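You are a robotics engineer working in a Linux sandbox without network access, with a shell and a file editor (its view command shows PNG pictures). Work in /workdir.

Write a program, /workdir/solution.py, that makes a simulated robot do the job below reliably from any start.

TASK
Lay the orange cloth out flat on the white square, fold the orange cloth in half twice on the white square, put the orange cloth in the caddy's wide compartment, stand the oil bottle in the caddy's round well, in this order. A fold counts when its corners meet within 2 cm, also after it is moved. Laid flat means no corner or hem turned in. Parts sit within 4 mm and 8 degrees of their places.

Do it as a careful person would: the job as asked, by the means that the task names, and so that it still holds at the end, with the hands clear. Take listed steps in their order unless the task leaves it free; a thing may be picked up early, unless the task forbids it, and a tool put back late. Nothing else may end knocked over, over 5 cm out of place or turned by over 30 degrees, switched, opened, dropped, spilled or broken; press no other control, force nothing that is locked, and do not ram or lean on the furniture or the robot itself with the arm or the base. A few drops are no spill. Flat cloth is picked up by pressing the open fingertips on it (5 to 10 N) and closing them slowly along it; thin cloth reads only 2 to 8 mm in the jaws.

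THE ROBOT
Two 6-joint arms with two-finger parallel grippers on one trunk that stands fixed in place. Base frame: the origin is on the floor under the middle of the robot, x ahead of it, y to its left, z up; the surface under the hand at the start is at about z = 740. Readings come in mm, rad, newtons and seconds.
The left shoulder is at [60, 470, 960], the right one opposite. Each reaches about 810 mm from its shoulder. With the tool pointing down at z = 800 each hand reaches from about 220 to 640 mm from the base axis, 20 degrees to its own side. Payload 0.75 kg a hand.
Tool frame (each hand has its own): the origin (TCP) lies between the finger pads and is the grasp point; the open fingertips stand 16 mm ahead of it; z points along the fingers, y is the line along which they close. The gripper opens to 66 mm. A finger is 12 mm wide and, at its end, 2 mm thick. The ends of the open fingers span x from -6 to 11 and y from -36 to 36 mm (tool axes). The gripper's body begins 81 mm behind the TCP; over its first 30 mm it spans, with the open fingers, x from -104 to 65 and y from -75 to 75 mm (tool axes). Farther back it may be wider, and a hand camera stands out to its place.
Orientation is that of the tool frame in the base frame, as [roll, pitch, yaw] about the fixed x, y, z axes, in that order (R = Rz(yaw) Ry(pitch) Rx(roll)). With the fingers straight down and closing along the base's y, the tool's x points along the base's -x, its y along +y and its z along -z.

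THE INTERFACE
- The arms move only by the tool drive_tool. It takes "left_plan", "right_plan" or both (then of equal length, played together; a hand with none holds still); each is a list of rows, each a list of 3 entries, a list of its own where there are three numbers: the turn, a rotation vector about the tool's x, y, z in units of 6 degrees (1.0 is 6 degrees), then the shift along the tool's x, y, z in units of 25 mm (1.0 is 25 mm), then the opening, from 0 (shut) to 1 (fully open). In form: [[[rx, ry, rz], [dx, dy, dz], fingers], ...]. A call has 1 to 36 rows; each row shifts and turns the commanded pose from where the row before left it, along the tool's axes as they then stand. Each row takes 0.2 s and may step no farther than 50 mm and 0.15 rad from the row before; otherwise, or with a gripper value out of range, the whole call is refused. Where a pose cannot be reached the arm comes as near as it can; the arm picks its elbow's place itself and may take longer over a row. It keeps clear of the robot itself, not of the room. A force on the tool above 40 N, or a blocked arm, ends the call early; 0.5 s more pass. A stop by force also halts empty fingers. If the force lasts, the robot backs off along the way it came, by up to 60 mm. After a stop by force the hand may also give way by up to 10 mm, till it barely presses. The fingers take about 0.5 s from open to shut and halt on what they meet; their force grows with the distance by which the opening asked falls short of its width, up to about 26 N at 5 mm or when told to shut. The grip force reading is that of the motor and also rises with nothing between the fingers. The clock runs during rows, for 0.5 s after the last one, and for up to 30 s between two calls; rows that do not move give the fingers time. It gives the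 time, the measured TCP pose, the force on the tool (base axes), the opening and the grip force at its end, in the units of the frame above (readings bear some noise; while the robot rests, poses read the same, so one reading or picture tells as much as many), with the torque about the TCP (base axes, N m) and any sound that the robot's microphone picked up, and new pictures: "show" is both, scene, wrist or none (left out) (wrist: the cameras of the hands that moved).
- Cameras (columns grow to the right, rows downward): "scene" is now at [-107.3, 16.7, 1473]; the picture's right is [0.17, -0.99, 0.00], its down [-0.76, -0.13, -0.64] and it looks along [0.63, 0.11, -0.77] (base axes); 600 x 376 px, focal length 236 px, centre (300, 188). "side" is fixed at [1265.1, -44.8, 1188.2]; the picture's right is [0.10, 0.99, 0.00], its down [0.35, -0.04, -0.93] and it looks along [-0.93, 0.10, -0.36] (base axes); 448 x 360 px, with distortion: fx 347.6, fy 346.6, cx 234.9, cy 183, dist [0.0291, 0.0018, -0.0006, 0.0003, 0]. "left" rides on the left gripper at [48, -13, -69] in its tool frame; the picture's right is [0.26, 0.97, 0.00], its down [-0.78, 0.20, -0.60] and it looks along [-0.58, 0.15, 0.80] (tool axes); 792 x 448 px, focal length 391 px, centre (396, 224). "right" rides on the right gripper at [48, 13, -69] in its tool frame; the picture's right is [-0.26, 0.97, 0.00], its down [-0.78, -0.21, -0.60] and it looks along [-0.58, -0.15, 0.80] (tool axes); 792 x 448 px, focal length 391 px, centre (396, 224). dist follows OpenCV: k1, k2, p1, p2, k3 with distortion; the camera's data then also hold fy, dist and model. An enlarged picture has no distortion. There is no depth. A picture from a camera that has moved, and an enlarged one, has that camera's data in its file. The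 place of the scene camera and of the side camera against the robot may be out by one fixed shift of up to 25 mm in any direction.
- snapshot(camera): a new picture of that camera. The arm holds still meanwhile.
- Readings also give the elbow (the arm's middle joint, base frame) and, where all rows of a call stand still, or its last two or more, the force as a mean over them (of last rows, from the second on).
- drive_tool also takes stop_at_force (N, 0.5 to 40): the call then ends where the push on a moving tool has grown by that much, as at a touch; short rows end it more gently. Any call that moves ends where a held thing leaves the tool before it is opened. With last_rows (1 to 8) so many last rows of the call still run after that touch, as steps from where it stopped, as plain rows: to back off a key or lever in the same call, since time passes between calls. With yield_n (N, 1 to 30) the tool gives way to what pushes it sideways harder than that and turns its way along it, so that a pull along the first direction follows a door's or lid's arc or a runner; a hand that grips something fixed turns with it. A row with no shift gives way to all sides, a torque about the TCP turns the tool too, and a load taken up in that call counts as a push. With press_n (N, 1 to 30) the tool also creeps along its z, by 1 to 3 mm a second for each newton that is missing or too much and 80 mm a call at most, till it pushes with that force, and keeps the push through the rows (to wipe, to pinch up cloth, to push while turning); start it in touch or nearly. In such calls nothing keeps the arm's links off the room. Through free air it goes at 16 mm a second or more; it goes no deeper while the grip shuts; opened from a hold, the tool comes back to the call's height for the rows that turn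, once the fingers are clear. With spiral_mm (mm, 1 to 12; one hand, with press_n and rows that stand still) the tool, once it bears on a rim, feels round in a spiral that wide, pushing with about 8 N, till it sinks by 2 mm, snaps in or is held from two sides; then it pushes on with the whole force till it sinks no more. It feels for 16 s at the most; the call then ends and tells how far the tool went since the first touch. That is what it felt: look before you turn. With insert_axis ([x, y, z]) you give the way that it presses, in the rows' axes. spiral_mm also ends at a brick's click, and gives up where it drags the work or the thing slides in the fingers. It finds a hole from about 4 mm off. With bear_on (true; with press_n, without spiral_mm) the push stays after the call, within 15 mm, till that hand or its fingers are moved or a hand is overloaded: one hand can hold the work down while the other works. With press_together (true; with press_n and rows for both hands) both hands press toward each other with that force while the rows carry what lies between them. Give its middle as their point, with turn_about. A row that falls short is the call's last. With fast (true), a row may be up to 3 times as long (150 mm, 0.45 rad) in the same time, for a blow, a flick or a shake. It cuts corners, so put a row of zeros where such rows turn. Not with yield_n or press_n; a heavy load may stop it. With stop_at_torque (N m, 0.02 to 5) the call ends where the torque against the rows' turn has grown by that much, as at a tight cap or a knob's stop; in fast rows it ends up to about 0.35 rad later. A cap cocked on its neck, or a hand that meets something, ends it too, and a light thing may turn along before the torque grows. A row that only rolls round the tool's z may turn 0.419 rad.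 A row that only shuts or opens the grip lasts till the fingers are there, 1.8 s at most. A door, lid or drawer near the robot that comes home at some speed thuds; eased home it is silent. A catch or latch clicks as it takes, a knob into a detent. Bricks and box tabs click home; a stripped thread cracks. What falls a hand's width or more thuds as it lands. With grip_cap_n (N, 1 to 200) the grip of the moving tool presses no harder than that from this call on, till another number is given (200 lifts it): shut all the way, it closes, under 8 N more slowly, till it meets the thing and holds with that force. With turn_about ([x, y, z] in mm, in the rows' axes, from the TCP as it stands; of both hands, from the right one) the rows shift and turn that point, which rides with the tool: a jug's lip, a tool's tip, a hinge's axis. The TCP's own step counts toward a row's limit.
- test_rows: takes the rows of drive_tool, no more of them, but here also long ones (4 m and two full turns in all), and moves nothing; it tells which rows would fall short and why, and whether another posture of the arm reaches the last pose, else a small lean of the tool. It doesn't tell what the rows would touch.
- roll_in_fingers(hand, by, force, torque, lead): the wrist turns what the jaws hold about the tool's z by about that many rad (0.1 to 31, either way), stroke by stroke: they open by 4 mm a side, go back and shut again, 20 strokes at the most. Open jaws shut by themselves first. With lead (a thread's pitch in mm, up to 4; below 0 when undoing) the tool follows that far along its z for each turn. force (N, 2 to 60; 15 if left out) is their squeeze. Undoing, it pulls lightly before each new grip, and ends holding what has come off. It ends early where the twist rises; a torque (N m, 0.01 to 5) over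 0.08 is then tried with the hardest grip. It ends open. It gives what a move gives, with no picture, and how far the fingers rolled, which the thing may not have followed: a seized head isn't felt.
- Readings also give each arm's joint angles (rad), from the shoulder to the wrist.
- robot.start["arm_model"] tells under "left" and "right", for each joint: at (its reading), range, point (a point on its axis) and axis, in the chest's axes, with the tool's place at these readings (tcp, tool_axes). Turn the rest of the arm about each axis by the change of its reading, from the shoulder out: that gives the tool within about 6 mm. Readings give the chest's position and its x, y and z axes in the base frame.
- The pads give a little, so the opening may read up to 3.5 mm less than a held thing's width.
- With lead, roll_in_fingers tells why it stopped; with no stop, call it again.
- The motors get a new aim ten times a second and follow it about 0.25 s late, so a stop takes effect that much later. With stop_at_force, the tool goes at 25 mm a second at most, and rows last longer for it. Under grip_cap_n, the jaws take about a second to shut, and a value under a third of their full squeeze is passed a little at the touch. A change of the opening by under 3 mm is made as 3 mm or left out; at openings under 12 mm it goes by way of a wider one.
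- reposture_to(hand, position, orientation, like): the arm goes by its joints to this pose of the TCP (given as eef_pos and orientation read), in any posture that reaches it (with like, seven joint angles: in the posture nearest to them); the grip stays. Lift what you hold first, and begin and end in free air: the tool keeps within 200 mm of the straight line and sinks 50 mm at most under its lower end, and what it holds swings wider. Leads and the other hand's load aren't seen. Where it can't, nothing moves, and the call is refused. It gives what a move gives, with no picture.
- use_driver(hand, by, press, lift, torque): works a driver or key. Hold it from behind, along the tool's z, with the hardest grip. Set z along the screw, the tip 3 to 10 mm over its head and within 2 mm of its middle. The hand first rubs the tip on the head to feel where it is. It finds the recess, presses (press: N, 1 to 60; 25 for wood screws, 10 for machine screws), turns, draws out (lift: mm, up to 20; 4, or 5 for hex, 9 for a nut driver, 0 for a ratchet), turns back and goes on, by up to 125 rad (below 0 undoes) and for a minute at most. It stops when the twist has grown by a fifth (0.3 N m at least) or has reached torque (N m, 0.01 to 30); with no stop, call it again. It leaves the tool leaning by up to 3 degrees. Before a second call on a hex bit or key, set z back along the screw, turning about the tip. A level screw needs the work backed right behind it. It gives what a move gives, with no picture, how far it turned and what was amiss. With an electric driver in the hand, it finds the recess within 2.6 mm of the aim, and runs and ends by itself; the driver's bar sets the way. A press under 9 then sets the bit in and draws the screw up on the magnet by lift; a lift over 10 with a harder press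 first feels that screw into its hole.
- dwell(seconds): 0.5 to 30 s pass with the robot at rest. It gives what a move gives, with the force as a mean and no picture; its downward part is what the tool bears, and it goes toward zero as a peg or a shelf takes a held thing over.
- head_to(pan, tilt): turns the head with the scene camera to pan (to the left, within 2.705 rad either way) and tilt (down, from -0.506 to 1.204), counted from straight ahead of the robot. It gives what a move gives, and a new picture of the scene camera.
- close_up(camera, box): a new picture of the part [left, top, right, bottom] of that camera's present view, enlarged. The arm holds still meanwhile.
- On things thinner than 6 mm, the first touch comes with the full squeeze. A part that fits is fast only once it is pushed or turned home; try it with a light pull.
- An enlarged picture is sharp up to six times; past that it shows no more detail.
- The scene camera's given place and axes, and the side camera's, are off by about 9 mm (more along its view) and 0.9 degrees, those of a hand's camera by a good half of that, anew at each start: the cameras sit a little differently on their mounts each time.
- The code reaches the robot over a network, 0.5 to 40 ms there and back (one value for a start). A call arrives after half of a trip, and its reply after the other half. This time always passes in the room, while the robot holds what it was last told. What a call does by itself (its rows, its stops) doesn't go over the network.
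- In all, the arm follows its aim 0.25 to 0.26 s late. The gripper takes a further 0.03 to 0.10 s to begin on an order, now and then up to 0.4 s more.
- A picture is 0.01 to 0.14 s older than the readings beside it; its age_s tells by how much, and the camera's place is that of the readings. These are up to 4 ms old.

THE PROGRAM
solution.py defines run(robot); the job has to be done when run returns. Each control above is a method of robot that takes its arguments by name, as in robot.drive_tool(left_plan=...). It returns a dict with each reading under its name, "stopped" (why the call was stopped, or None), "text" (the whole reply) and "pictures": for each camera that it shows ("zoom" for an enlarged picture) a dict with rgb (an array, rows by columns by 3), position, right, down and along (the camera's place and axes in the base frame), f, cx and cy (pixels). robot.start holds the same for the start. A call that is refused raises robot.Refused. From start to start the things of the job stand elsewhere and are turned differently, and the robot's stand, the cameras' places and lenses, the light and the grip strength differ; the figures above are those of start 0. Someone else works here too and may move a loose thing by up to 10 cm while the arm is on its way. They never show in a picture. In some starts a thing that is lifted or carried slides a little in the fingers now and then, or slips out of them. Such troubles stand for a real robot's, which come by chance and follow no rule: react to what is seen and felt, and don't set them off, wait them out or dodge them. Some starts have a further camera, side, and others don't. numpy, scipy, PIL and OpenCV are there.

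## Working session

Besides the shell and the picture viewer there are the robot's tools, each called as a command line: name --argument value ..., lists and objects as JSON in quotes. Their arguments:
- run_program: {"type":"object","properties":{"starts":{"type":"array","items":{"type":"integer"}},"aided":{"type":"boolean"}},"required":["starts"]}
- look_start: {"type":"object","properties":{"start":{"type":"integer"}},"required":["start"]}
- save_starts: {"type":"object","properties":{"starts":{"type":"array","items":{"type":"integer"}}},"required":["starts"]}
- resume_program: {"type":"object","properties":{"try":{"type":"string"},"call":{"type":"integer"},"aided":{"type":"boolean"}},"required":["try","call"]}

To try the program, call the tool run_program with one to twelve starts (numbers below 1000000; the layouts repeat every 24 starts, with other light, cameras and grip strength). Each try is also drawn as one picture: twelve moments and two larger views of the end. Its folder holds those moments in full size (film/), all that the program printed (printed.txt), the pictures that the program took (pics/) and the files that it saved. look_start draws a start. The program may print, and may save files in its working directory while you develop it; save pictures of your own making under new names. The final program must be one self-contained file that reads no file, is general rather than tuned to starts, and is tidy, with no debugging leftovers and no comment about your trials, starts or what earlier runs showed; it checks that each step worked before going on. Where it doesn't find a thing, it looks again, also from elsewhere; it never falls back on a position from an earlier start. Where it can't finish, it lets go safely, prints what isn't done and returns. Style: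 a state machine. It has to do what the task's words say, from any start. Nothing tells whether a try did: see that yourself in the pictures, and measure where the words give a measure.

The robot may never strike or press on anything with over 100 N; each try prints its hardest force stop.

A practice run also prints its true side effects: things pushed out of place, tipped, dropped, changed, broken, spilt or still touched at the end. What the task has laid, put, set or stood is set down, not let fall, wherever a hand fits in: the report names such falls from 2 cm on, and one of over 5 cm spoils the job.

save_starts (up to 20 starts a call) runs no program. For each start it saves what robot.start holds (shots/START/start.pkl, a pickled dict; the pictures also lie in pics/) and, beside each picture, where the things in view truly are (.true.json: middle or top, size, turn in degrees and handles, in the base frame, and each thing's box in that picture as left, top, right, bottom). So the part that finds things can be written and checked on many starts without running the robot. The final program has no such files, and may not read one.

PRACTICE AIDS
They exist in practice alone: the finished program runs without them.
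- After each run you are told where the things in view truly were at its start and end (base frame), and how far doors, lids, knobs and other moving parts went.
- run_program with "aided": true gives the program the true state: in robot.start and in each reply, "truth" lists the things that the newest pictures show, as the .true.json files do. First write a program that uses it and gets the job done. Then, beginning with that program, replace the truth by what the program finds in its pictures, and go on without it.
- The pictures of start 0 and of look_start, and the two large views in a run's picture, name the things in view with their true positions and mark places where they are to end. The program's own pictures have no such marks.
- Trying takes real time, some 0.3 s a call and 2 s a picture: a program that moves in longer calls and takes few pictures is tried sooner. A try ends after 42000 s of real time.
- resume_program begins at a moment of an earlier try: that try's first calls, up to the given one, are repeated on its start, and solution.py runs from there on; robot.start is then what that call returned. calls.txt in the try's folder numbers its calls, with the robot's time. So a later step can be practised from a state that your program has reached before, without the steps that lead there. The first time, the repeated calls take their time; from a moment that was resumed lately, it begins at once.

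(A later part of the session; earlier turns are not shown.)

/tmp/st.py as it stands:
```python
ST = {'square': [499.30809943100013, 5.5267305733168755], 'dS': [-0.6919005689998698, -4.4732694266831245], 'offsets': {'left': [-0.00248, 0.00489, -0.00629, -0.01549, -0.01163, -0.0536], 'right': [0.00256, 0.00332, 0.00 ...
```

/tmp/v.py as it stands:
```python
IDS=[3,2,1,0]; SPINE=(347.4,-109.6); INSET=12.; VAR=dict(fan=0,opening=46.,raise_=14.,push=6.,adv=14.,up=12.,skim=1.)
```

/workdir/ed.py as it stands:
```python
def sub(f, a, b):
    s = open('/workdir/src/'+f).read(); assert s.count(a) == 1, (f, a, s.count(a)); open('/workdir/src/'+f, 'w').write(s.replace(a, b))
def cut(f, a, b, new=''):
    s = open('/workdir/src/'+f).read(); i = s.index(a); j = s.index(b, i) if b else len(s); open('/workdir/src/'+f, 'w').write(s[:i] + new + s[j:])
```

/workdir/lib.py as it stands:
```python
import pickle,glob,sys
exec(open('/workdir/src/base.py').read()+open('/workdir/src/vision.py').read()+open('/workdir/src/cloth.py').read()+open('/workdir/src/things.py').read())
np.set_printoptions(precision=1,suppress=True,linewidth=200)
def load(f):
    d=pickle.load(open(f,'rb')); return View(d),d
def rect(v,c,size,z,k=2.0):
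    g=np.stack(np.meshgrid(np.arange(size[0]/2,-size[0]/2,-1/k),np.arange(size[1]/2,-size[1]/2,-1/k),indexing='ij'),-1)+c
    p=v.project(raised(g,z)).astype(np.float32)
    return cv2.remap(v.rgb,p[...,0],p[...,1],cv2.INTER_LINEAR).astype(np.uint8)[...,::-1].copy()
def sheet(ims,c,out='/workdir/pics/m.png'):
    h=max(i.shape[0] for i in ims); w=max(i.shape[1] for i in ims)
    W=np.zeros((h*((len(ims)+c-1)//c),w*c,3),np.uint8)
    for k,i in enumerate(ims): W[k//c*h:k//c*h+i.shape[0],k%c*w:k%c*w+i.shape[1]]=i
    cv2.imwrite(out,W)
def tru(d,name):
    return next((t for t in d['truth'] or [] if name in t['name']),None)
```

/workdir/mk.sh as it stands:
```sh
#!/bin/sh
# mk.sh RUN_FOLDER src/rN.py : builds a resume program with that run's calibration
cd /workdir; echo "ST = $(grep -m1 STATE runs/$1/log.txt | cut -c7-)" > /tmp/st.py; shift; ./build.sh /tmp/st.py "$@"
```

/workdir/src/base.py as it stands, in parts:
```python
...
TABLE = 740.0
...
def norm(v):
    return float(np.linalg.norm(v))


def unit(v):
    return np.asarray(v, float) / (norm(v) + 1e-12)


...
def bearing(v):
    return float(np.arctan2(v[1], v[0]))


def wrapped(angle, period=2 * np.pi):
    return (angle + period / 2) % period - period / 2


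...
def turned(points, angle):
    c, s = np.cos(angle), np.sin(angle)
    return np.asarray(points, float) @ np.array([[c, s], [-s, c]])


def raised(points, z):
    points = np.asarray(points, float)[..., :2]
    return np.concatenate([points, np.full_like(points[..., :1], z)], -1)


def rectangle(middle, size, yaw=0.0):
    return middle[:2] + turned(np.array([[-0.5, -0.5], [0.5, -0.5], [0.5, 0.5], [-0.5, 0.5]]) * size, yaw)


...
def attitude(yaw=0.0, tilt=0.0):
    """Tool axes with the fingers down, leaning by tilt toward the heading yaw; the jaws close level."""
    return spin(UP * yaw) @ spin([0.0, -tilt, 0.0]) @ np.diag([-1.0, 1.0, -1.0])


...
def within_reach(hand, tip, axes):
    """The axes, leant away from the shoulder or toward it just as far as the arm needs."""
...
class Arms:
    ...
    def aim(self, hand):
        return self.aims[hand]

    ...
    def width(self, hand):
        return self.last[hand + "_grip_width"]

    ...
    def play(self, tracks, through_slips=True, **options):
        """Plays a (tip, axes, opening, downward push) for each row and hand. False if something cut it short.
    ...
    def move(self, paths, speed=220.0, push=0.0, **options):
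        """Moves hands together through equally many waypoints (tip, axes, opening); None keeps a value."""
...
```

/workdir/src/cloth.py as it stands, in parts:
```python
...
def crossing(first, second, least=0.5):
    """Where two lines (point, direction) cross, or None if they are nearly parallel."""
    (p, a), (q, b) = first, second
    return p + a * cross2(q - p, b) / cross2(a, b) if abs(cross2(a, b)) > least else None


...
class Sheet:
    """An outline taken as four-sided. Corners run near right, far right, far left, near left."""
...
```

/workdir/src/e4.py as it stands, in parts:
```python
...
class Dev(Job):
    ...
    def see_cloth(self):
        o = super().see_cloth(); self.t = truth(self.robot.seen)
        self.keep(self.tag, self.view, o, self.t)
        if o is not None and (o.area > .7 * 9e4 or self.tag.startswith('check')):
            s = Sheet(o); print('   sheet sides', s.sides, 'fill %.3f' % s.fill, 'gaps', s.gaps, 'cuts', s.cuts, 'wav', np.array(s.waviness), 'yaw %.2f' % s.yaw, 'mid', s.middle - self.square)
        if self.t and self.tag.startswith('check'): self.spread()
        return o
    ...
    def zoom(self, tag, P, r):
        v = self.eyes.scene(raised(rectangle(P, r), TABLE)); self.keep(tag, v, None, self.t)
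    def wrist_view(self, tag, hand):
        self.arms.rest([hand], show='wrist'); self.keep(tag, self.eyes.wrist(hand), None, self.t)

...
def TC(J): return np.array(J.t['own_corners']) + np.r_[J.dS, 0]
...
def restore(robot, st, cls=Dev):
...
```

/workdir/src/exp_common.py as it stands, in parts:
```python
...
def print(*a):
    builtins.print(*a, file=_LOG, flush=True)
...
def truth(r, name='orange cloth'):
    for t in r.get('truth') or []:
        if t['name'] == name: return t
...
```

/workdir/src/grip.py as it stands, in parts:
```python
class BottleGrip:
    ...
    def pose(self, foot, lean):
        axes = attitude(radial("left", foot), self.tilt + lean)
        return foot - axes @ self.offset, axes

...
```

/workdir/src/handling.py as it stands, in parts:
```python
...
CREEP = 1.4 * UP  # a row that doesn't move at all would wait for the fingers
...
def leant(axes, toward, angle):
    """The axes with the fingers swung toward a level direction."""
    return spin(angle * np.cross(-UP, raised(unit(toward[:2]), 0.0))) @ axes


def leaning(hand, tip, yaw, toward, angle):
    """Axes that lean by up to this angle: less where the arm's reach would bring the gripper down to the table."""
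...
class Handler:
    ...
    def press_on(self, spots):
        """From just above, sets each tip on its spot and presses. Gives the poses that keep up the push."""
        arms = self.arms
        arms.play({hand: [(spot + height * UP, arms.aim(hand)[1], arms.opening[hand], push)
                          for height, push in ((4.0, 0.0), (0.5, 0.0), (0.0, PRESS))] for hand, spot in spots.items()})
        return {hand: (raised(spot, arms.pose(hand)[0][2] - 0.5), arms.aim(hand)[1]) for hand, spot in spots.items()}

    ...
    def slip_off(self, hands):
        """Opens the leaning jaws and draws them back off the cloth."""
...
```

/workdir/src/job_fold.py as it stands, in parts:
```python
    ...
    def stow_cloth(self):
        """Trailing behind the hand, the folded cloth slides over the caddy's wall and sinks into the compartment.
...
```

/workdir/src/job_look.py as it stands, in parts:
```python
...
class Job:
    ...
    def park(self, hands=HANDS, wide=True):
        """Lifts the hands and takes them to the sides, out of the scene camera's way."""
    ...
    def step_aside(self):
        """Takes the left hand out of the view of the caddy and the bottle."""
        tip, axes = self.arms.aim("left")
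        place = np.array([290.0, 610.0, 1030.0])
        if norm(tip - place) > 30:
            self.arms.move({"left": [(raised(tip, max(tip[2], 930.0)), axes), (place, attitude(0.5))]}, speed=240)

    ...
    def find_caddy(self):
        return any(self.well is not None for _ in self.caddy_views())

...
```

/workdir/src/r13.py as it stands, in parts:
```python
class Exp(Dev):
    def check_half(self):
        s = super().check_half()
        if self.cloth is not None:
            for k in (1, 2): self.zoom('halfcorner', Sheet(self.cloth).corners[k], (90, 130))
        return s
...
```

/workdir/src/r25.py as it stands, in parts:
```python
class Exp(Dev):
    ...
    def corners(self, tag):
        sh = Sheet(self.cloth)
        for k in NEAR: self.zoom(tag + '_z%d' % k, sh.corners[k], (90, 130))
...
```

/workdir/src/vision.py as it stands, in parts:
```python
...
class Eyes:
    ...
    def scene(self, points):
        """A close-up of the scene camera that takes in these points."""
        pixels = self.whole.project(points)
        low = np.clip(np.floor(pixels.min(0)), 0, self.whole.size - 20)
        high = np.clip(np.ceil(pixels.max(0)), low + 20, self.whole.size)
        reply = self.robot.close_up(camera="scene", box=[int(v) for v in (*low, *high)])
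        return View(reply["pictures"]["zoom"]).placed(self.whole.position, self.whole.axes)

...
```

```bash
cd /workdir; cat > src/x5.py <<'EOF'
def d(J, tag, P, r=(300, 400)):
    J.eyes.scene(raised(rectangle(P, r), TABLE))
    J.t = truth(J.robot.seen) or J.t; C = TC(J)[J.ids]
    s = '%-7s Tr %s Tl %s Bl %s | Tl-Bl %s max %d base %s w %.1f tip %s z %s' % (tag, *((C[k] - C[0]).round().astype(int).tolist() for k in (1, 2, 3)), (C[2] - C[3]).round().astype(int).tolist(), max(norm(a - b) for a in C for b in C), C[0].round(), J.arms.width('left'), J.arms.pose('left')[0].round(), J.arms.pose('left')[1][:, 2].round(2)); print(s); builtins.print(s)
def xfan(J, V):
    A, H = J.arms, J.handler
    J.park(['right']); J.see_cloth(); sheet = Sheet(J.cloth); F = sheet.middle + [0, -50]; d(J, 'strip', F)
    start = A.pose('left')[0][:2]; along = unit(np.array(SPINE) - start)
    edge = crossing((start, along), (sheet.corners[0], unit(sheet.corners[1] - sheet.corners[0])))
    target = edge + turned([V['over'] - INSET, V['near']], bearing(along))
    along = unit(target - start); across = turned(along, np.pi / 2); pivot = (start + target) / 2 - V['back'] * across
    yaw = wrapped(bearing(A.aim("left")[1][:2, 1]) - np.pi / 2)
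    def mirrored(angle, height, share=1.0, lean=0.):
        normal = turned(along, angle); p = start + 2 * share * normal * ((pivot - start) @ normal)
        if share == 1: p = p - unit(p - pivot) * V['shrink'] * max(height - 35, 0) ** 1.5 / 14
        tip = raised(p, TABLE + height)
        return tip, leaning('left', tip, yaw - share * (np.pi - 2 * angle), turned(across, 2 * angle), lean)
    peel = [mirrored(np.pi / 4, height, share) for share, height in ((0.15, 35.0), (0.5, V['peel']), (1.0, V['h0']))]
    circle = [mirrored(angle, np.interp(angle, [0.0, V['drop'], 0.55, np.pi / 4], [15.0, V['h'], V['h'], V['h0']]), lean=np.interp(angle, [np.pi / 8, np.pi / 4], [V['lean'], 0.0]))
              for angle in (*np.linspace(np.pi / 4, 0, 9)[1:-1], V['drop'], 0.0)]
    if V['watch']:
        A.move({'left': peel}, speed=110); d(J, 'c0', F)
        A.move({'left': circle[:4]}, speed=110); d(J, 'c4', F)
        A.move({'left': circle[4:6]}, speed=110); d(J, 'c6', F)
        A.move({'left': circle[6:8]}, speed=110); d(J, 'c8', F)
        A.move({'left': circle[8:]}, speed=110)
    else: A.move({'left': peel + circle}, speed=V['speed'])
    d(J, 'held', F); H.slip_off(['left']); J.step_aside(); J.see_cloth(); d(J, 'free', F); J.zoom('quarter_z', F + [0, -30], (220, 260))
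def xscoop(J, V, depth, push, adv):
    A, H = J.arms, J.handler; c = Sheet(J.cloth).corners; F = c.mean(0); opening = V['opening']; builtins.print('scoop', depth, push, adv)
    place, inward = c[2:].mean(0), turned(unit(c[2] - c[3]), -np.pi / 2)
    axes = within_reach("left", raised(place, TABLE + 12), leant(attitude(bearing(inward) + np.pi / 2), inward, V['slean']))
    to_middle = axes[:, 1] * np.sign(axes[2, 1]) * opening / 2
    def tip(gone, height): return raised(place + gone * inward, TABLE + 1.6 + height) + to_middle
    def wv():
        if V['wrist']: J.wrist_view('w', 'left')
    A.move({"left": [(tip(-30, 110), axes, opening), (tip(-30, 70),), (tip(-22, 25),), (tip(-18, 10),)]})
    level = (H.press_on({"left": tip(-16, 0)})["left"][0] - tip(-16, 0))[2] + 1.0
    A.move({"left": [(tip(-16, level + 0.5),), (tip(depth, level),)]}, speed=45); wv()
    level += V['raise_']; depth += push; A.move({'left': [(tip(depth, level),)]}, speed=45); wv()
    shares = (0.16, 0.32, 0.48, 0.64, 0.8, 1.0, 1.0)
    A.play({"left": [(tip(depth + adv * s, level + V['up'] * s) + CREEP * (row % 2), axes, (opening - 41 * s) * (s < 1), 0.0) for row, s in enumerate(shares, 1)]})
    H.held['left'] = None; wv(); d(J, 'shut', F)
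    return F
def run(robot):
    J = restore(robot, ST); J.ids = IDS; A, H = J.arms, J.handler
    V = dict(dict(h=65., h0=55., lean=.7, over=7., near=-2., peel=75., back=17., shrink=1., drop=.05, watch=0, speed=110, fan=1, scoops=(), opening=46., slean=.75, up=12., raise_=14., wrist=0, stow=0), **VAR); builtins.print(VAR)
    if V['fan']: J.handler.held = dict(left=None); xfan(J, V)
    else: J.see_cloth(); d(J, 'free', J.cloth.middle)
    for k, s in enumerate(V['scoops'], 1):
        if V['stow'] and k == len(V['scoops']): J.find_caddy()
        F = xscoop(J, V, *s)
        if V['stow'] and k == len(V['scoops']):
            J.stow_cloth(); J.step_aside(); d(J, 'stowed', J.well - [126, 0]); break
        tip, axes = A.aim("left"); A.move({"left": [(raised(tip[:2] - 30 * unit(axes[:2, 2]), TABLE + 25),)]}, speed=110)
        H.slip_off(['left']); J.step_aside(); J.see_cloth(); d(J, 'free', F)
EOF
cat > xv.sh <<'EOF'
#!/bin/sh
# xv.sh "dict(...)" : fan/scoop variant on 050_start34:161 (strip)
cd /workdir; echo "IDS=[2,3,0,1]; SPINE=(434.8,-97.2); INSET=${INSET:-16.}; VAR=$1" > /tmp/v.py; ./mk.sh 050_start34 /tmp/v.py src/x5.py
EOF
python3 - <<'EOF'
from lib import *
v,d=load(sorted(glob.glob('runs/050_start34/v*check_half.pkl'))[0]); print(d['dS'], d['truth']['own_corners'])
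EOF
grep -n "def crossing" -A8 src/cloth.py; cat src/cloth.py
```

```text
[0.8 0.7] [[567.0, 189.0, 750.0], [564.0, 193.0, 741.0], [566.0, -123.0, 741.0], [565.0, -124.0, 747.0]]
10:def crossing(first, second, least=0.5):
11-    """Where two lines (point, direction) cross, or None if they are nearly parallel."""
12-    (p, a), (q, b) = first, second
13-    return p + a * cross2(q - p, b) / cross2(a, b) if abs(cross2(a, b)) > least else None
14-
15-
16-class Outline:
17-    """The cloth's silhouette on the table, counter-clockwise in steps of 2 mm, with its tips."""
18-


# ---------------------------------------------------------------- the cloth's outline

def fitted_line(points):
    direction, point = cv2.fitLine(points.astype(np.float32), cv2.DIST_HUBER, 2, 0.01, 0.01).reshape(2, 2).astype(float)
    return point, direction


def crossing(first, second, least=0.5):
    """Where two lines (point, direction) cross, or None if they are nearly parallel."""
    (p, a), (q, b) = first, second
    return p + a * cross2(q - p, b) / cross2(a, b) if abs(cross2(a, b)) > least else None


class Outline:
    """The cloth's silhouette on the table, counter-clockwise in steps of 2 mm, with its tips."""

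    STEP = 2.0

    def __init__(self, points):
        if np.sum(cross2(points, np.roll(points, -1, 0))) < 0:
            points = points[::-1]
        closed = np.vstack([points, points[:1]])
        run = np.concatenate([[0], np.cumsum(np.linalg.norm(np.diff(closed, axis=0), axis=1))])
        marks = np.arange(0, run[-1], self.STEP)
        self.points = np.column_stack([np.interp(marks, run, closed[:, k]) for k in (0, 1)])
        self.contour = self.points.astype(np.float32)
        moments = cv2.moments(self.contour)
        self.area = moments["m00"]
        self.middle = np.array([moments["m10"], moments["m01"]]) / max(self.area, 1.0)
        self.tips = self.find_tips()

    def depth(self, point):
        """How far inside the outline a point lies."""
        return cv2.pointPolygonTest(self.contour, (float(point[0]), float(point[1])), True)

    def edge_from(self, index, way):
        """A point on the edge that leaves this place, the edge's direction and how far it runs straight."""
        ahead = self.points[(index + way * np.arange(min(170, len(self.points) // 2))) % len(self.points)]
        run = 10
        while run < len(ahead) - 1:
            chord = unit(ahead[run + 1] - ahead[2])
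            if np.abs(cross2(ahead[2:run + 1] - ahead[2], chord)).max() > 2.5 + 0.02 * run:
                break
            run += 1
        part = ahead[3:int(np.clip(0.7 * run, 10, 25))]
        direction = np.linalg.svd(part - part.mean(0))[2][0]
        return part.mean(0), direction * np.sign(direction @ (part[-1] - part[0])), run * self.STEP

    def find_tips(self):
        if len(self.points) < 60:
            return []
        before, after = self.points - np.roll(self.points, 8, 0), np.roll(self.points, -8, 0) - self.points
        bend = np.arctan2(cross2(before, after), np.sum(before * after, 1))
        bend = ndimage.gaussian_filter1d(bend, 1.0, mode="wrap")
        tips = []
        for index in np.flatnonzero((bend == ndimage.maximum_filter1d(bend, 13, mode="wrap")) & (bend > 0.4)):
            (p, a, run_a), (q, b, run_b) = self.edge_from(index, 1), self.edge_from(index, -1)
            angle = np.arctan2(cross2(a, b), a @ b) % (2 * np.pi)
            place = self.points[index]
            if 0.3 < angle < 2.6:
                meeting = p + a * cross2(q - p, b) / cross2(a, b)
                place = place + (meeting - place) * min(1.0, 4.0 / (norm(meeting - place) + 1e-9))
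                tips.append(Tip(place, turned(a, angle / 2), angle, (run_a, run_b), norm(meeting - self.points[index])))
        return tips

    def corner_near(self, place):
        """Where the edges beside a corner would meet if nothing were turned in."""
        index = int(np.argmin(np.linalg.norm(self.points - place, axis=1)))
        corner = crossing(*(fitted_line(self.points[(index + way * np.arange(15, 45)) % len(self.points)]) for way in (1, -1)))
        return corner if corner is not None and norm(corner - place) < 25 else place

    def cut_at(self, corner, inward):
        """How deep a corner is cut off: by the gap to where it should be, and by how blunt it is."""
        near = self.points[np.linalg.norm(self.points - corner, axis=1) < 90] - corner
        if len(near) < 5:
            return 90.0, 90.0
        along, across = near @ inward, cross2(inward, near)
        return along.min(), np.ptp(across[along < along.min() + 7]) / 2 - 6

    def farthest(self, scores):
        """The tip at the point with the highest score, or a blunt stand-in for one."""
        place = self.points[np.argmax(scores)]
        near = [tip for tip in self.tips if norm(tip.place - place) < 14]
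        return max(near, key=lambda tip: tip.cornerness) if near else Tip(place, unit(self.middle - place))


class Sheet:
    """An outline taken as four-sided. Corners run near right, far right, far left, near left."""

    def __init__(self, outline):
        points = outline.points
        box = cv2.boxPoints(cv2.minAreaRect(outline.contour))
        yaw = wrapped(bearing(box[1] - box[0]), np.pi / 2)
        scores = [points @ heading(yaw + (k - 1.5) * np.pi / 2) for k in range(4)]
        self.tips = [outline.farthest(score) for score in scores]
        ends = [int(np.argmax(score)) for score in scores]
        lines, self.waviness = [], []
        for first, last in zip(ends, ends[1:] + ends[:1]):
            side = np.roll(points, -first, 0)[:max((last - first) % len(points), 6)]
            side = side[len(side) // 6:-(len(side) // 6)]
            lines.append(fitted_line(side))
            self.waviness.append(float(np.abs(cross2(side - lines[-1][0], lines[-1][1])).max()))
        frame = [crossing(line, before) for line, before in zip(lines, lines[-1:] + lines[:-1])]
        frame = np.array([points[end] if corner is None else corner for corner, end in zip(frame, ends)])
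        self.fill = outline.area / max(cv2.contourArea(frame.astype(np.float32)), 1.0)
        self.corners = np.array([outline.corner_near(corner) for corner in frame])
        edges = np.roll(self.corners, -1, 0) - self.corners
        self.sides = np.linalg.norm(edges, axis=1)
        self.inward = [unit(unit(ahead) - unit(behind)) for ahead, behind in zip(edges, np.roll(edges, 1, 0))]
        self.skews = np.abs(np.sum(edges * np.roll(edges, 1, 0), 1)) / (self.sides * np.roll(self.sides, 1) + 1e-9)
        self.gaps, bluntness = np.array([outline.cut_at(*pair) for pair in zip(self.corners, self.inward)]).T
        self.cuts = np.maximum(bluntness, self.gaps - 3.5)
        self.middle = self.corners.mean(0)
        self.yaw = bearing(edges[0] - edges[2] + turned(edges[1] - edges[3], -np.pi / 2))


class Tip:
    """A convex bend of the outline."""

    def __init__(self, place, inward, angle=2.4, runs=(0, 0), bluntness=10.0):
        self.place, self.inward, self.angle = place, inward, angle
        # Where a fold crosses a hem the outline is obtuse, so a sharper tip is likely one of the cloth's corners.
        self.cornerness = float(np.interp(np.degrees(angle), [20, 45, 80, 96, 110], [0.5, 0.75, 1.0, 1.0, 0.05])
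                                * np.interp(min(runs), [20, 45], [0.6, 1.0])
                                * np.interp(bluntness * np.sin(angle / 2), [3, 10], [1.0, 0.5]))


def corner_odds(view, outline, tip):
    """The log odds that a tip of crumpled cloth is a corner: it is sharp, sticks out and lies too flat to cast a shadow.

    Tips on the far side are often just the crests of folds.
    """
    light = np.log(view.rgb[..., 0] + 6)
    beside = np.array([tip.place + run * turned(tip.inward, way * tip.angle / 2) + 3.5 * turned(tip.inward, way * (tip.angle + np.pi) / 2)
                       for run in range(2, 26, 2) for way in (1, -1)])
    close, clear = (sample(light, view.project(raised(points, TABLE)))
                    for points in (beside, beside + 1.2 * (beside - tip.place - 10 * tip.inward)))
    shadow = np.clip(np.median(clear) - np.percentile(close, 20), 0.0, 0.6)
    prominence = norm(tip.place - outline.middle) / np.linalg.norm(outline.points - outline.middle, axis=1).max()
    return (1.75 * prominence + tip.inward @ [1.6, -1.0] - 5.7 * max(tip.angle - 1.66, 0.0)
            + 0.57 * outline.depth(tip.place) - 3.2 * shadow)


def orange_outline(view, square, z=TABLE + 1.5, left_limit=SQUARE / 2 + 28):
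    """The largest orange patch on the table to the right of the caddy, or None."""
    rgb = cv2.GaussianBlur(view.rgb, (0, 0), 0.7)
    pixels = np.stack(np.indices(rgb.shape[:2])[::-1], -1)
    offset = view.on_plane(pixels, z) - square
    table = (offset[..., 0] > -TABLE_FRONT - 12) & (offset[..., 0] < 380) & (offset[..., 1] > -TABLE_RIGHT - 5) & (offset[..., 1] < left_limit)
    logs = np.log(rgb + 6)
    red, yellow, light = logs[..., 0] - logs[..., 1], logs[..., 0] - logs[..., 2], logs[..., 0]
    from_square = np.abs(offset).max(-1) - SQUARE / 2
    bare = table & (from_square > 10) & view.clear_of_stand(pixels)
    if bare.sum() < 500:
        return None
    bare &= np.abs(yellow - np.percentile(yellow[bare], 35)) < 0.12
    red, yellow, light = (value - np.median(value[bare]) for value in (red, yellow, light))
    orange = np.maximum(red / 0.075, yellow / 0.26)
    core = table & (orange > 1.3) & (light > -0.3)
    if core.sum() < 100:
        return None
    shadow = np.interp(-light, [0.15, 0.5, 1.0], [0.0, 1.8, 4.0])
    level = np.median(orange[core])
    mask = table & (orange > np.where(from_square < -2, 0.12 * level - 0.3 + 0.5 * shadow, min(1.0, 0.38 * level) + shadow))
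    mask = cv2.morphologyEx(mask.astype(np.uint8), cv2.MORPH_CLOSE, np.ones((3, 3)))
    labels, count = ndimage.label(cv2.morphologyEx(mask, cv2.MORPH_OPEN, np.ones((2, 2)), anchor=(0, 0)))
    if not count:
        return None
    patch = labels == 1 + np.argmax(np.bincount(labels[core], minlength=count + 1)[1:])
    patch = (ndimage.binary_dilation(patch, iterations=2) & (mask > 0)).astype(np.uint8)
    patch = cv2.morphologyEx(patch, cv2.MORPH_CLOSE, cv2.getStructuringElement(cv2.MORPH_ELLIPSE, (13, 13)))
    contour = max(cv2.findContours(patch, cv2.RETR_EXTERNAL, cv2.CHAIN_APPROX_NONE)[0], key=len)
    points = view.on_plane(ndimage.gaussian_filter1d(contour[:, 0].astype(float), 1.0, axis=0, mode="wrap"), z)
    if len(points) < 60:
        return None
    outline = Outline(points)
    return outline if outline.area > 0.08 * CLOTH ** 2 else None
```

```bash
cd /workdir; INSET=14. ./xv.sh "dict(watch=1, wrist=1, scoops=((9,6,14),(15,6,14),(21,6,14),(15,12,8)))"
```

```text
(no output)
```

resume_program --try "050_start34" --call 161 --aided true

```text
start 34: the program ran to its end; ended at 342 s after 83 calls; force stops 0; side effects: none; picture: runs/051_start34/film.png
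truly, at the start (base frame, mm): orange cloth middle [535.0, -362.0, 762.0], its own corners [[576.0, -358.0, 741.0], [517.0, -273.0, 741.0], [608.0, -326.0, 783.0], [471.0, -487.0, 741.0]], 22% lying open; white square top [600.0, 10.0, 740.0], turned -90.0 degrees; caddy's wide compartment top [575.0, 340.0, 746.0], turned -90.0 degrees; brown oil bottle middle [597.0, 520.0, 797.0], turned -93.0 degrees
truly, at the end (base frame, mm): orange cloth middle [495.0, -66.0, 744.0], its own corners [[554.0, -159.0, 741.0], [560.0, -148.0, 748.0], [567.0, -131.0, 741.0], [566.0, -133.0, 742.0]], 28% lying open; white square top [600.0, 10.0, 740.0], turned -90.0 degrees; caddy's wide compartment top [575.0, 340.0, 746.0], turned -90.0 degrees; brown oil bottle middle [597.0, 520.0, 797.0], turned -93.0 degrees
{'watch': 1, 'wrist': 1, 'scoops': ((9, 6, 14), (15, 6, 14), (21, 6, 14), (15, 12, 8))}
strip   Tr [-1, -1, 6] Tl [1, 312, 8] Bl [-2, 316, 0] | Tl-Bl [3, -4, 8] max 317 base [ 567. -122.  741.] w 2.6 tip [434. 175. 749.] z [ 0.  -0.2 -1. ]
c0      Tr [-1, -1, 7] Tl [41, 261, 0] Bl [14, 287, 6] | Tl-Bl [27, -26, -6] max 288 base [ 567. -122.  741.] w 2.6 tip [554.  45. 795.] z [ 0.2 -0.2 -0.9]
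c4      Tr [-1, -1, 5] Tl [64, 84, 0] Bl [62, 116, 1] | Tl-Bl [2, -32, -1] max 132 base [ 567. -122.  741.] w 2.6 tip [521. -54. 807.] z [ 0.7 -0.1 -0.7]
c6      Tr [-1, -1, 5] Tl [27, 15, 0] Bl [33, 32, 1] | Tl-Bl [-6, -17, -1] max 47 base [ 567. -123.  741.] w 2.6 tip [482. -90. 806.] z [ 0.7 -0.2 -0.7]
c8      Tr [-1, -3, 1] Tl [-17, -29, 0] Bl [-8, -18, 5] | Tl-Bl [-9, -11, -5] max 33 base [ 566. -123.  741.] w 2.6 tip [ 445. -105.  808.] z [ 0.7 -0.2 -0.7]
held    Tr [-1, -2, 1] Tl [-13, -29, 0] Bl [-8, -17, 8] | Tl-Bl [-5, -12, -8] max 31 base [ 567. -123.  741.] w 2.6 tip [ 432. -117.  759.] z [ 0.7 -0.3 -0.7]
free    Tr [-1, -2, 1] Tl [-13, -29, 0] Bl [-8, -17, 8] | Tl-Bl [-5, -12, -8] max 31 base [ 567. -123.  741.] w 30.1 tip [ 291.  610. 1027.] z [ 0.  0. -1.]
scoop 9 6 14
shut    Tr [-1, -2, 1] Tl [-13, -28, 0] Bl [-8, -17, 8] | Tl-Bl [-5, -11, -8] max 30 base [ 567. -124.  741.] w 0.0 tip [501. -27. 790.] z [ 0.  -0.7 -0.7]
free    Tr [-1, -2, 1] Tl [-13, -29, 0] Bl [-7, -17, 8] | Tl-Bl [-6, -12, -8] max 31 base [ 567. -123.  741.] w 29.9 tip [ 288.  612. 1026.] z [-0. -0. -1.]
scoop 15 6 14
shut    Tr [-1, -2, 1] Tl [-13, -28, 0] Bl [-8, -17, 8] | Tl-Bl [-5, -11, -8] max 30 base [ 568. -130.  741.] w 0.0 tip [498. -31. 783.] z [ 0.  -0.7 -0.7]
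free    Tr [-1, -2, 1] Tl [-13, -28, 0] Bl [-8, -17, 8] | Tl-Bl [-5, -11, -8] max 30 base [ 568. -130.  741.] w 30.1 tip [ 288.  609. 1027.] z [-0. -0. -1.]
scoop 21 6 14
shut    Tr [-1, -3, 1] Tl [-13, -29, 0] Bl [-8, -17, 8] | Tl-Bl [-5, -12, -8] max 31 base [ 568. -130.  741.] w 0.0 tip [496. -44. 788.] z [ 0.  -0.7 -0.7]
free    Tr [-1, -2, 1] Tl [-13, -29, 0] Bl [-7, -17, 8] | Tl-Bl [-6, -12, -8] max 31 base [ 568. -130.  741.] w 30.1 tip [ 290.  608. 1034.] z [-0. -0. -1.]
scoop 15 12 8
shut    Tr [-1, -2, 1] Tl [-13, -29, 0] Bl [-7, -17, 7] | Tl-Bl [-6, -12, -7] max 31 base [ 568. -130.  741.] w 0.0 tip [496. -37. 781.] z [ 0.  -0.7 -0.7]
free    Tr [-1, -2, 1] Tl [-13, -28, 0] Bl [-7, -17, 7] | Tl-Bl [-6, -11, -7] max 30 base [ 568. -130.  741.] w 30.1 tip [ 288.  607. 1028.] z [-0. -0. -1.]
```

```bash
cd /workdir; python3 - <<'EOF'
from lib import *
ims=[]
for f in sorted(glob.glob('runs/051_start34/a*_w.jpg'))[:9]:
    im=cv2.imread(f); ims.append(cv2.resize(im,None,fx=.75,fy=.75))
sheet(ims,3)
EOF
sed -n '/scoop/,$p' runs/051_start34/log.txt | grep -v LOOK | cut -c1-150 | head -30
```

```text
  xscoop<<module>          t=270.4 | l [497.4  22.2 767.9] lag[-1.4  0.3  0.6] F[-11   7   5] w45.1
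  press_on<xscoop          t=271.5 | l [498.   21.2 756.1] lag[-0.8  1.2 -1.1] F[-8  6 12] w44.4
  xscoop<<module>          t=272.9 | l [498.5  -3.5 756. ] lag[-0.4  1.5 -0.7] F[-13   9   6] w45.1
  wrist_view<wv            t=273.6 | l [498.6  -3.7 756. ] lag[-0.3  1.3 -0.7] F[-13   9   5] w45.1
  xscoop<<module>          t=274.5 | l [497.5  -8.7 766.8] lag[-1.4  2.4 -3.8] F[ 0  0 -7] w45.1
  wrist_view<wv            t=275.2 | l [497.7  -8.6 767.6] lag[-1.2  2.5 -3. ] F[ 1 -1 -7] w45.1
  xscoop<<module>          t=277.2 | l [500.5 -26.3 789.5] lag[ 1.5 -1.2  5.5] F[-13  10   2] w0.0
  wrist_view<wv            t=277.9 | l [500.8 -26.9 790.4] lag[ 1.8 -1.8  6.4] F[-14  10   2] w0.0
shut    Tr [-1, -2, 1] Tl [-13, -28, 0] Bl [-8, -17, 8] | Tl-Bl [-5, -11, -8] max 30 base [ 567. -124.  741.] w 0.0 tip [501. -27. 790.] z [ 0.  -0.7 
  <module><_run_code       t=278.9 | l [501.7   5.7 761.7] lag[ 2.8  0.7 -3.3] F[ 16 -12  -9] w0.0
  slip_off<<module>        t=280.6 | l [499.5  30.8 817.9] lag[ 0.7 -1.4 -1.4] F[12 -8 -6] w29.9
free    Tr [-1, -2, 1] Tl [-13, -29, 0] Bl [-7, -17, 8] | Tl-Bl [-6, -12, -8] max 31 base [ 567. -123.  741.] w 29.9 tip [ 288.  612. 1026.] z [-0. -0
  xscoop<<module>          t=289.0 | l [496.2  25.  769.6] lag[-1.2  3.1  2.3] F[-12   7   5] w44.9
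  press_on<xscoop          t=290.1 | l [495.9  22.3 755.9] lag[-1.5  2.4 -1.3] F[2 1 8] w44.4
  xscoop<<module>          t=291.6 | l [496.4 -10.  757.9] lag[-1.2  1.1  1.4] F[-13  10   4] w44.9
  wrist_view<wv            t=292.3 | l [496.5 -10.  758. ] lag[-1.1  1.1  1.5] F[-14  10   5] w44.9
  xscoop<<module>          t=293.3 | l [496.2 -15.1 764.5] lag[-1.4  2.  -6. ] F[ 0  0 -6] w44.9
  wrist_view<wv            t=294.0 | l [496.5 -15.4 765.3] lag[-1.1  1.7 -5.2] F[ 1 -1 -7] w44.9
  xscoop<<module>          t=295.9 | l [497.3 -31.  783.5] lag[-0.4  0.1 -0.4] F[-1  1  0] w0.0
  wrist_view<wv            t=296.6 | l [497.6 -31.1 783.5] lag[-0.1 -0.  -0.4] F[ 7 -4 -1] w0.0
shut    Tr [-1, -2, 1] Tl [-13, -28, 0] Bl [-8, -17, 8] | Tl-Bl [-5, -11, -8] max 30 base [ 568. -130.  741.] w 0.0 tip [498. -31. 783.] z [ 0.  -0.7 
  <module><_run_code       t=297.6 | l [499.3   0.8 763.9] lag[ 1.8  1.9 -1.1] F[ 17 -12  -8] w0.0
  slip_off<<module>        t=299.3 | l [497.3  25.9 819.9] lag[-0.1 -0.3  0.6] F[14 -9 -7] w30.1
free    Tr [-1, -2, 1] Tl [-13, -28, 0] Bl [-8, -17, 8] | Tl-Bl [-5, -11, -8] max 30 base [ 568. -130.  741.] w 30.1 tip [ 288.  609. 1027.] z [-0. -0
  xscoop<<module>          t=307.8 | l [495.   15.3 767.1] lag[-0.8 -0.2 -0.2] F[-11   8   4] w46.2
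  press_on<xscoop          t=308.9 | l [495.7  14.1 756.4] lag[-0.1  0.6 -0.8] F[-7  5 11] w45.1
  xscoop<<module>          t=310.6 | l [495.5 -22.3 756.5] lag[-0.7  1.1 -0.4] F[-14  11   5] w46.2
  wrist_view<wv            t=311.3 | l [495.6 -22.6 756.8] lag[-0.6  0.9 -0.1] F[-14  11   4] w46.2
  xscoop<<module>          t=312.3 | l [496.  -28.4 766.7] lag[-0.3  1.1 -4.2] F[ 0  0 -7] w46.2
  wrist_view<wv            t=313.0 | l [496.5 -28.7 767.3] lag[ 0.2  0.8 -3.6] F[ 0  1 -7] w46.2
```

View /workdir/pics/m.png

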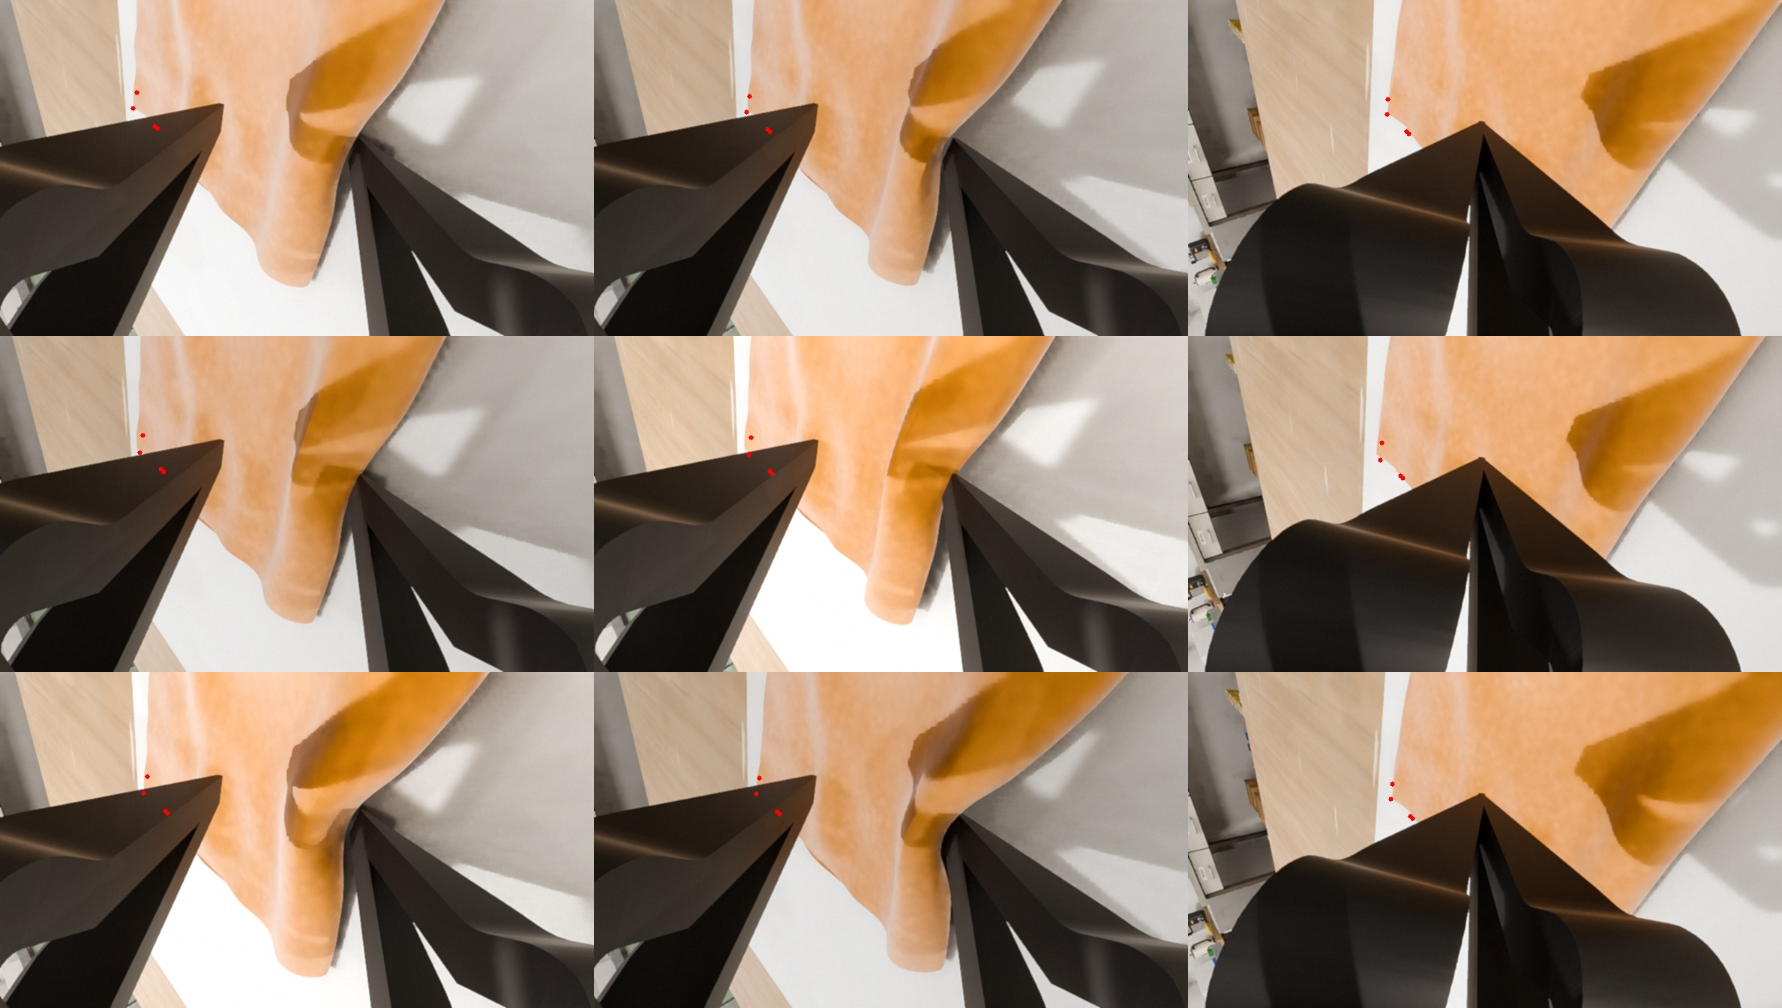

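```bash
cd /workdir; for s in 29 30 31 34 35 36 38 39 44 46; do echo -n "$s "; sed -n '/## fold_once/,$p' runs/050_start$s/log.txt | grep -m1 PINCH | cut -c9-80 | tr '\n' ' ';  sed -n '/## fold_once/,$p' runs/050_start$s/log.txt | grep -m1 "put_down<lay" | sed 's/.*| l \(\[[^]]*\]\).* w\([0-9.]*\) |.*/\1 w\2/'; done; grep -n "" runs/051_start34/calls.txt | sed -n '162,200p' | cut -d: -f2 | tr '\n' ';'; grep -n "t=" runs/051_start34/log.txt | head -12 | cut -c1-60; diff <(sed -n '/def scoop/,$p' old/v8/handling.py) /dev/null
```

```text
29 [('l', [489.0, 223.0], 'yaw 1.49 tilt -0.00 askew 0.00 op 40', 140), ('r [346.4 202.5 749. ] w2.3
30 [('l', [485.0, 132.0], 'yaw 1.57 tilt -0.00 askew 0.00 op 40', 137), ('r [344.5 184.5 747.7] w2.8
31 [('l', [424.0, 185.0], 'yaw 1.56 tilt -0.00 askew 0.00 op 40', 136), ('r [346.2 194.  748.1] w2.2
34 [('l', [581.0, 150.0], 'yaw 1.63 tilt -0.32 askew 0.11 op 40', 129), ('r [435.  175.1 748.4] w2.6
35 [('l', [482.0, 64.0], 'yaw 1.59 tilt -0.06 askew 0.00 op 40', 136), ('r' [334.9  78.7 748.4] w2.9
36 [('l', [582.0, 154.0], 'yaw 1.61 tilt -0.32 askew 0.11 op 40', 131), ('r [430.  173.4 747.5] w2.5
38 [('l', [476.0, 133.0], 'yaw 1.61 tilt -0.00 askew 0.00 op 40', 139), ('r [346.9 184.  748.3] w2.4
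39 [('l', [439.0, 138.0], 'yaw 1.58 tilt -0.00 askew 0.00 op 40', 133), ('r [345.7 179.6 745.9] w2.2
44 [('l', [525.0, 162.0], 'yaw 1.56 tilt -0.00 askew 0.00 op 40', 141), ('r [385.4 191.4 749. ] w3.0
46 [('l', [458.0, 148.0], 'yaw 1.55 tilt -0.00 askew 0.00 op 40', 124), ('r [348.3 185.8 744.9] w2.7
162 246.0 s reposture_to;163 246.8 s reposture_to;164 246.8 s snapshot;165 250.2 s drive_tool;166 250.2 s close_up;167 250.3 s close_up;168 250.4 s close_up;169 254.0 s drive_tool;170 254.0 s close_up;171 256.2 s drive_tool;172 256.2 s close_up;173 257.6 s drive_tool;174 257.6 s close_up;175 258.7 s drive_tool;176 258.7 s close_up;177 259.8 s drive_tool;178 259.8 s close_up;179 261.6 s drive_tool;180 265.9 s drive_tool;181 265.9 s close_up;182 266.0 s close_up;183 266.1 s close_up;184 266.1 s close_up;185 270.4 s drive_tool;186 271.5 s drive_tool;187 272.9 s drive_tool;188 273.6 s drive_tool;189 274.5 s drive_tool;190 275.2 s drive_tool;191 277.2 s drive_tool;192 277.9 s drive_tool;193 278.0 s close_up;194 278.9 s drive_tool;195 280.6 s drive_tool;196 284.5 s drive_tool;197 284.5 s close_up;198 284.5 s close_up;199 284.6 s close_up;200 289.0 s drive_tool;3:  xfan<<module>            t=254.0 | l [554.2  44.8 795. ]
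5:  xfan<<module>            t=256.2 | l [521.5 -54.3 806.8]
7:  xfan<<module>            t=257.6 | l [481.8 -90.3 805.9]
9:  xfan<<module>            t=258.7 | l [ 445.1 -104.6  808
11:  xfan<<module>            t=259.8 | l [ 432.2 -117.1  75
13:  slip_off<xfan            t=261.6 | l [ 404.4 -107.6  80
17:  xscoop<<module>          t=270.4 | l [497.4  22.2 767.9
18:  press_on<xscoop          t=271.5 | l [498.   21.2 756.1
19:  xscoop<<module>          t=272.9 | l [498.5  -3.5 756. 
20:  wrist_view<wv            t=273.6 | l [498.6  -3.7 756. 
22:  xscoop<<module>          t=274.5 | l [497.5  -8.7 766.8
23:  wrist_view<wv            t=275.2 | l [497.7  -8.6 767.6
1,18d0
<     def scoop(self, place, inward, depth, opening=34.0):
<         """The left hand leans till its lower finger slides under a fold, and shuts on all its layers. True if it holds them."""
<         arms = self.arms
<         axes = leant(attitude(bearing(inward) + np.pi / 2), inward, SCOOP_LEAN)
<         axes = within_reach("left", raised(place, TABLE + 12), axes)
<         to_middle = axes[:, 1] * np.sign(axes[2, 1]) * opening / 2
< 
<         def tip(gone, height):
<             return raised(place + gone * inward, TABLE + 1.6 + height) + to_middle
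< 
<         if not arms.move({"left": [(tip(-30, 110), axes, opening), (tip(-30, 70),), (tip(-22, 25),), (tip(-18, 10),)]}):
<             return False
<         level = (self.press_on({"left": tip(-16, 0)})["left"][0] - tip(-16, 0))[2]
<         arms.move({"left": [(tip(-16, level + 0.5),), (tip(depth, level),)]}, speed=45)
<         arms.play({"left": [(tip(depth, level) + CREEP * (row % 2), axes, width, 0.0)
<                             for row, width in enumerate((opening - 7, opening - 14, 13.0, 0.0, 0.0), 1)]})
<         self.held["left"] = None
<         return self.holds("left") and arms.width("left") > 3.3
```

```bash
cd /workdir; python3 - <<'EOF'
from ed import *
sub('x5.py',"def xscoop(J, V, depth, push, adv):","def xscoop(J, V, opening, depth, raise_, back, down):")
sub('x5.py',"opening = V['opening']; builtins.print('scoop', depth, push, adv)","builtins.print('scoop', opening, depth, raise_, back, down); adv = (opening - 5) / 2 * .73 - back; up = (opening - 5) / 2 * .68 - down")
sub('x5.py',"""    level += V['raise_']; depth += push; A.move({'left': [(tip(depth, level),)]}, speed=45); wv()
""","""    if raise_: level += raise_; depth += .4 * raise_; A.move({'left': [(tip(depth, level),)]}, speed=45); wv()
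""")
sub('x5.py',"level + V['up'] * s) + CREEP * (row % 2), axes, (opening - 41 * s)","level + up * s) + CREEP * (row % 2), axes, (opening - (opening - 5) * s)")
EOF
INSET=15.5 ./xv.sh "dict(drop=.11, wrist=1, scoops=((36,9,0,0,0),(36,9,0,0,8),(30,12,0,0,4)))"
```

```text
(no output)
```

resume_program --try "050_start34" --call 161 --aided true

```text
start 34: the program ran to its end; ended at 315 s after 54 calls; force stops 0; side effects: none; picture: runs/052_start34/film.png
truly, at the start (base frame, mm): orange cloth middle [535.0, -362.0, 762.0], its own corners [[576.0, -358.0, 741.0], [517.0, -273.0, 741.0], [608.0, -326.0, 783.0], [471.0, -487.0, 741.0]], 22% lying open; white square top [600.0, 10.0, 740.0], turned -90.0 degrees; caddy's wide compartment top [575.0, 340.0, 746.0], turned -90.0 degrees; brown oil bottle middle [597.0, 520.0, 797.0], turned -93.0 degrees
truly, at the end (base frame, mm): orange cloth middle [497.0, 4.0, 745.0], its own corners [[557.0, -85.0, 741.0], [564.0, -70.0, 747.0], [566.0, -68.0, 741.0], [564.0, -71.0, 743.0]], 26% lying open; white square top [600.0, 10.0, 740.0], turned -90.0 degrees; caddy's wide compartment top [575.0, 340.0, 746.0], turned -90.0 degrees; brown oil bottle middle [597.0, 520.0, 797.0], turned -93.0 degrees
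{'drop': 0.11, 'wrist': 1, 'scoops': ((36, 9, 0, 0, 0), (36, 9, 0, 0, 8), (30, 12, 0, 0, 4))}
strip   Tr [-1, -1, 6] Tl [1, 312, 8] Bl [-2, 316, 0] | Tl-Bl [3, -4, 8] max 317 base [ 567. -122.  741.] w 2.6 tip [434. 175. 749.] z [ 0.  -0.2 -1. ]
held    Tr [-1, -3, 1] Tl [-10, -23, 0] Bl [-2, -11, 5] | Tl-Bl [-8, -12, -5] max 25 base [ 566. -123.  741.] w 2.6 tip [ 430. -114.  754.] z [ 0.7 -0.3 -0.7]
free    Tr [-2, -3, 1] Tl [-10, -23, 0] Bl [-3, -10, 6] | Tl-Bl [-7, -13, -6] max 25 base [ 567. -123.  741.] w 30.1 tip [ 290.  610. 1025.] z [-0. -0. -1.]
scoop 36 9 0 0 0
shut    Tr [-1, -3, 1] Tl [-9, -23, 0] Bl [-2, -10, 6] | Tl-Bl [-7, -13, -6] max 24 base [ 567. -124.  741.] w 8.1 tip [500.  -8. 760.] z [-0.  -0.7 -0.7]
free    Tr [-1, -3, 2] Tl [-9, -17, 0] Bl [-2, -2, 6] | Tl-Bl [-7, -15, -6] max 19 base [ 567. -113.  741.] w 31.0 tip [ 288.  612. 1029.] z [-0. -0. -1.]
scoop 36 9 0 0 8
shut    Tr [-2, -2, 2] Tl [-9, -17, 0] Bl [-3, -2, 6] | Tl-Bl [-6, -15, -6] max 19 base [ 568. -117.  741.] w 6.2 tip [501.   5. 758.] z [-0.  -0.7 -0.7]
free    Tr [-2, -3, 2] Tl [-9, -17, 0] Bl [-3, -2, 6] | Tl-Bl [-6, -15, -6] max 19 base [570. -90. 741.] w 30.1 tip [ 284.  610. 1026.] z [-0. -0. -1.]
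scoop 30 12 0 0 4
shut    Tr [-2, -2, 2] Tl [-9, -16, 0] Bl [-3, -1, 6] | Tl-Bl [-6, -15, -6] max 18 base [570. -91. 741.] w 3.5 tip [502.  31. 757.] z [-0.  -0.7 -0.7]
free    Tr [-2, -3, 2] Tl [-9, -17, 0] Bl [-2, -2, 6] | Tl-Bl [-7, -15, -6] max 19 base [567. -67. 741.] w 29.7 tip [ 286.  609. 1029.] z [ 0. -0. -1.]
```

```bash
cd /workdir; INSET=15.5 ./xv.sh "dict(over=-11., stow=1, scoops=((40,9,6,0,0),))"
```

```text
(no output)
```

resume_program --try "050_start34" --call 161 --aided true

```text
start 34: the program ran to its end; ended at 284 s after 28 calls; force stops 0; side effects: none; picture: runs/053_start34/film.png
truly, at the start (base frame, mm): orange cloth middle [535.0, -362.0, 762.0], its own corners [[576.0, -358.0, 741.0], [517.0, -273.0, 741.0], [608.0, -326.0, 783.0], [471.0, -487.0, 741.0]], 22% lying open; white square top [600.0, 10.0, 740.0], turned -90.0 degrees; caddy's wide compartment top [575.0, 340.0, 746.0], turned -90.0 degrees; brown oil bottle middle [597.0, 520.0, 797.0], turned -93.0 degrees
truly, at the end (base frame, mm): orange cloth middle [568.0, 349.0, 750.0], its own corners [[623.0, 273.0, 751.0], [628.0, 283.0, 758.0], [635.0, 260.0, 747.0], [633.0, 258.0, 748.0]], 28% lying open; white square top [600.0, 10.0, 740.0], turned -90.0 degrees; caddy's wide compartment top [575.0, 340.0, 746.0], turned -90.0 degrees; brown oil bottle middle [597.0, 520.0, 797.0], turned -93.0 degrees
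{'over': -11.0, 'stow': 1, 'scoops': ((40, 9, 6, 0, 0),)}
strip   Tr [-1, -1, 6] Tl [1, 312, 8] Bl [-2, 316, 0] | Tl-Bl [3, -4, 8] max 317 base [ 567. -122.  741.] w 2.6 tip [434. 175. 749.] z [ 0.  -0.2 -1. ]
held    Tr [-2, -2, 1] Tl [-9, -2, 3] Bl [-2, 12, 9] | Tl-Bl [-7, -14, -6] max 16 base [ 567. -123.  741.] w 2.6 tip [432. -95. 753.] z [ 0.7 -0.2 -0.7]
free    Tr [-1, -2, 1] Tl [-8, -1, 3] Bl [-2, 12, 9] | Tl-Bl [-6, -13, -6] max 16 base [ 567. -123.  741.] w 30.1 tip [ 289.  610. 1026.] z [-0. -0. -1.]
scoop 40 9 6 0 0
shut    Tr [-2, -2, 1] Tl [-9, -1, 3] Bl [-3, 12, 9] | Tl-Bl [-6, -13, -6] max 16 base [ 568. -124.  741.] w 3.1 tip [497.   0. 765.] z [ 0.  -0.7 -0.7]
stowed  Tr [-2, -2, 1] Tl [-12, 13, 4] Bl [-7, 23, 11] | Tl-Bl [-5, -10, -7] max 27 base [636. 261. 747.] w 35.9 tip [ 291.  608. 1027.] z [ 0.  0. -1.]
```

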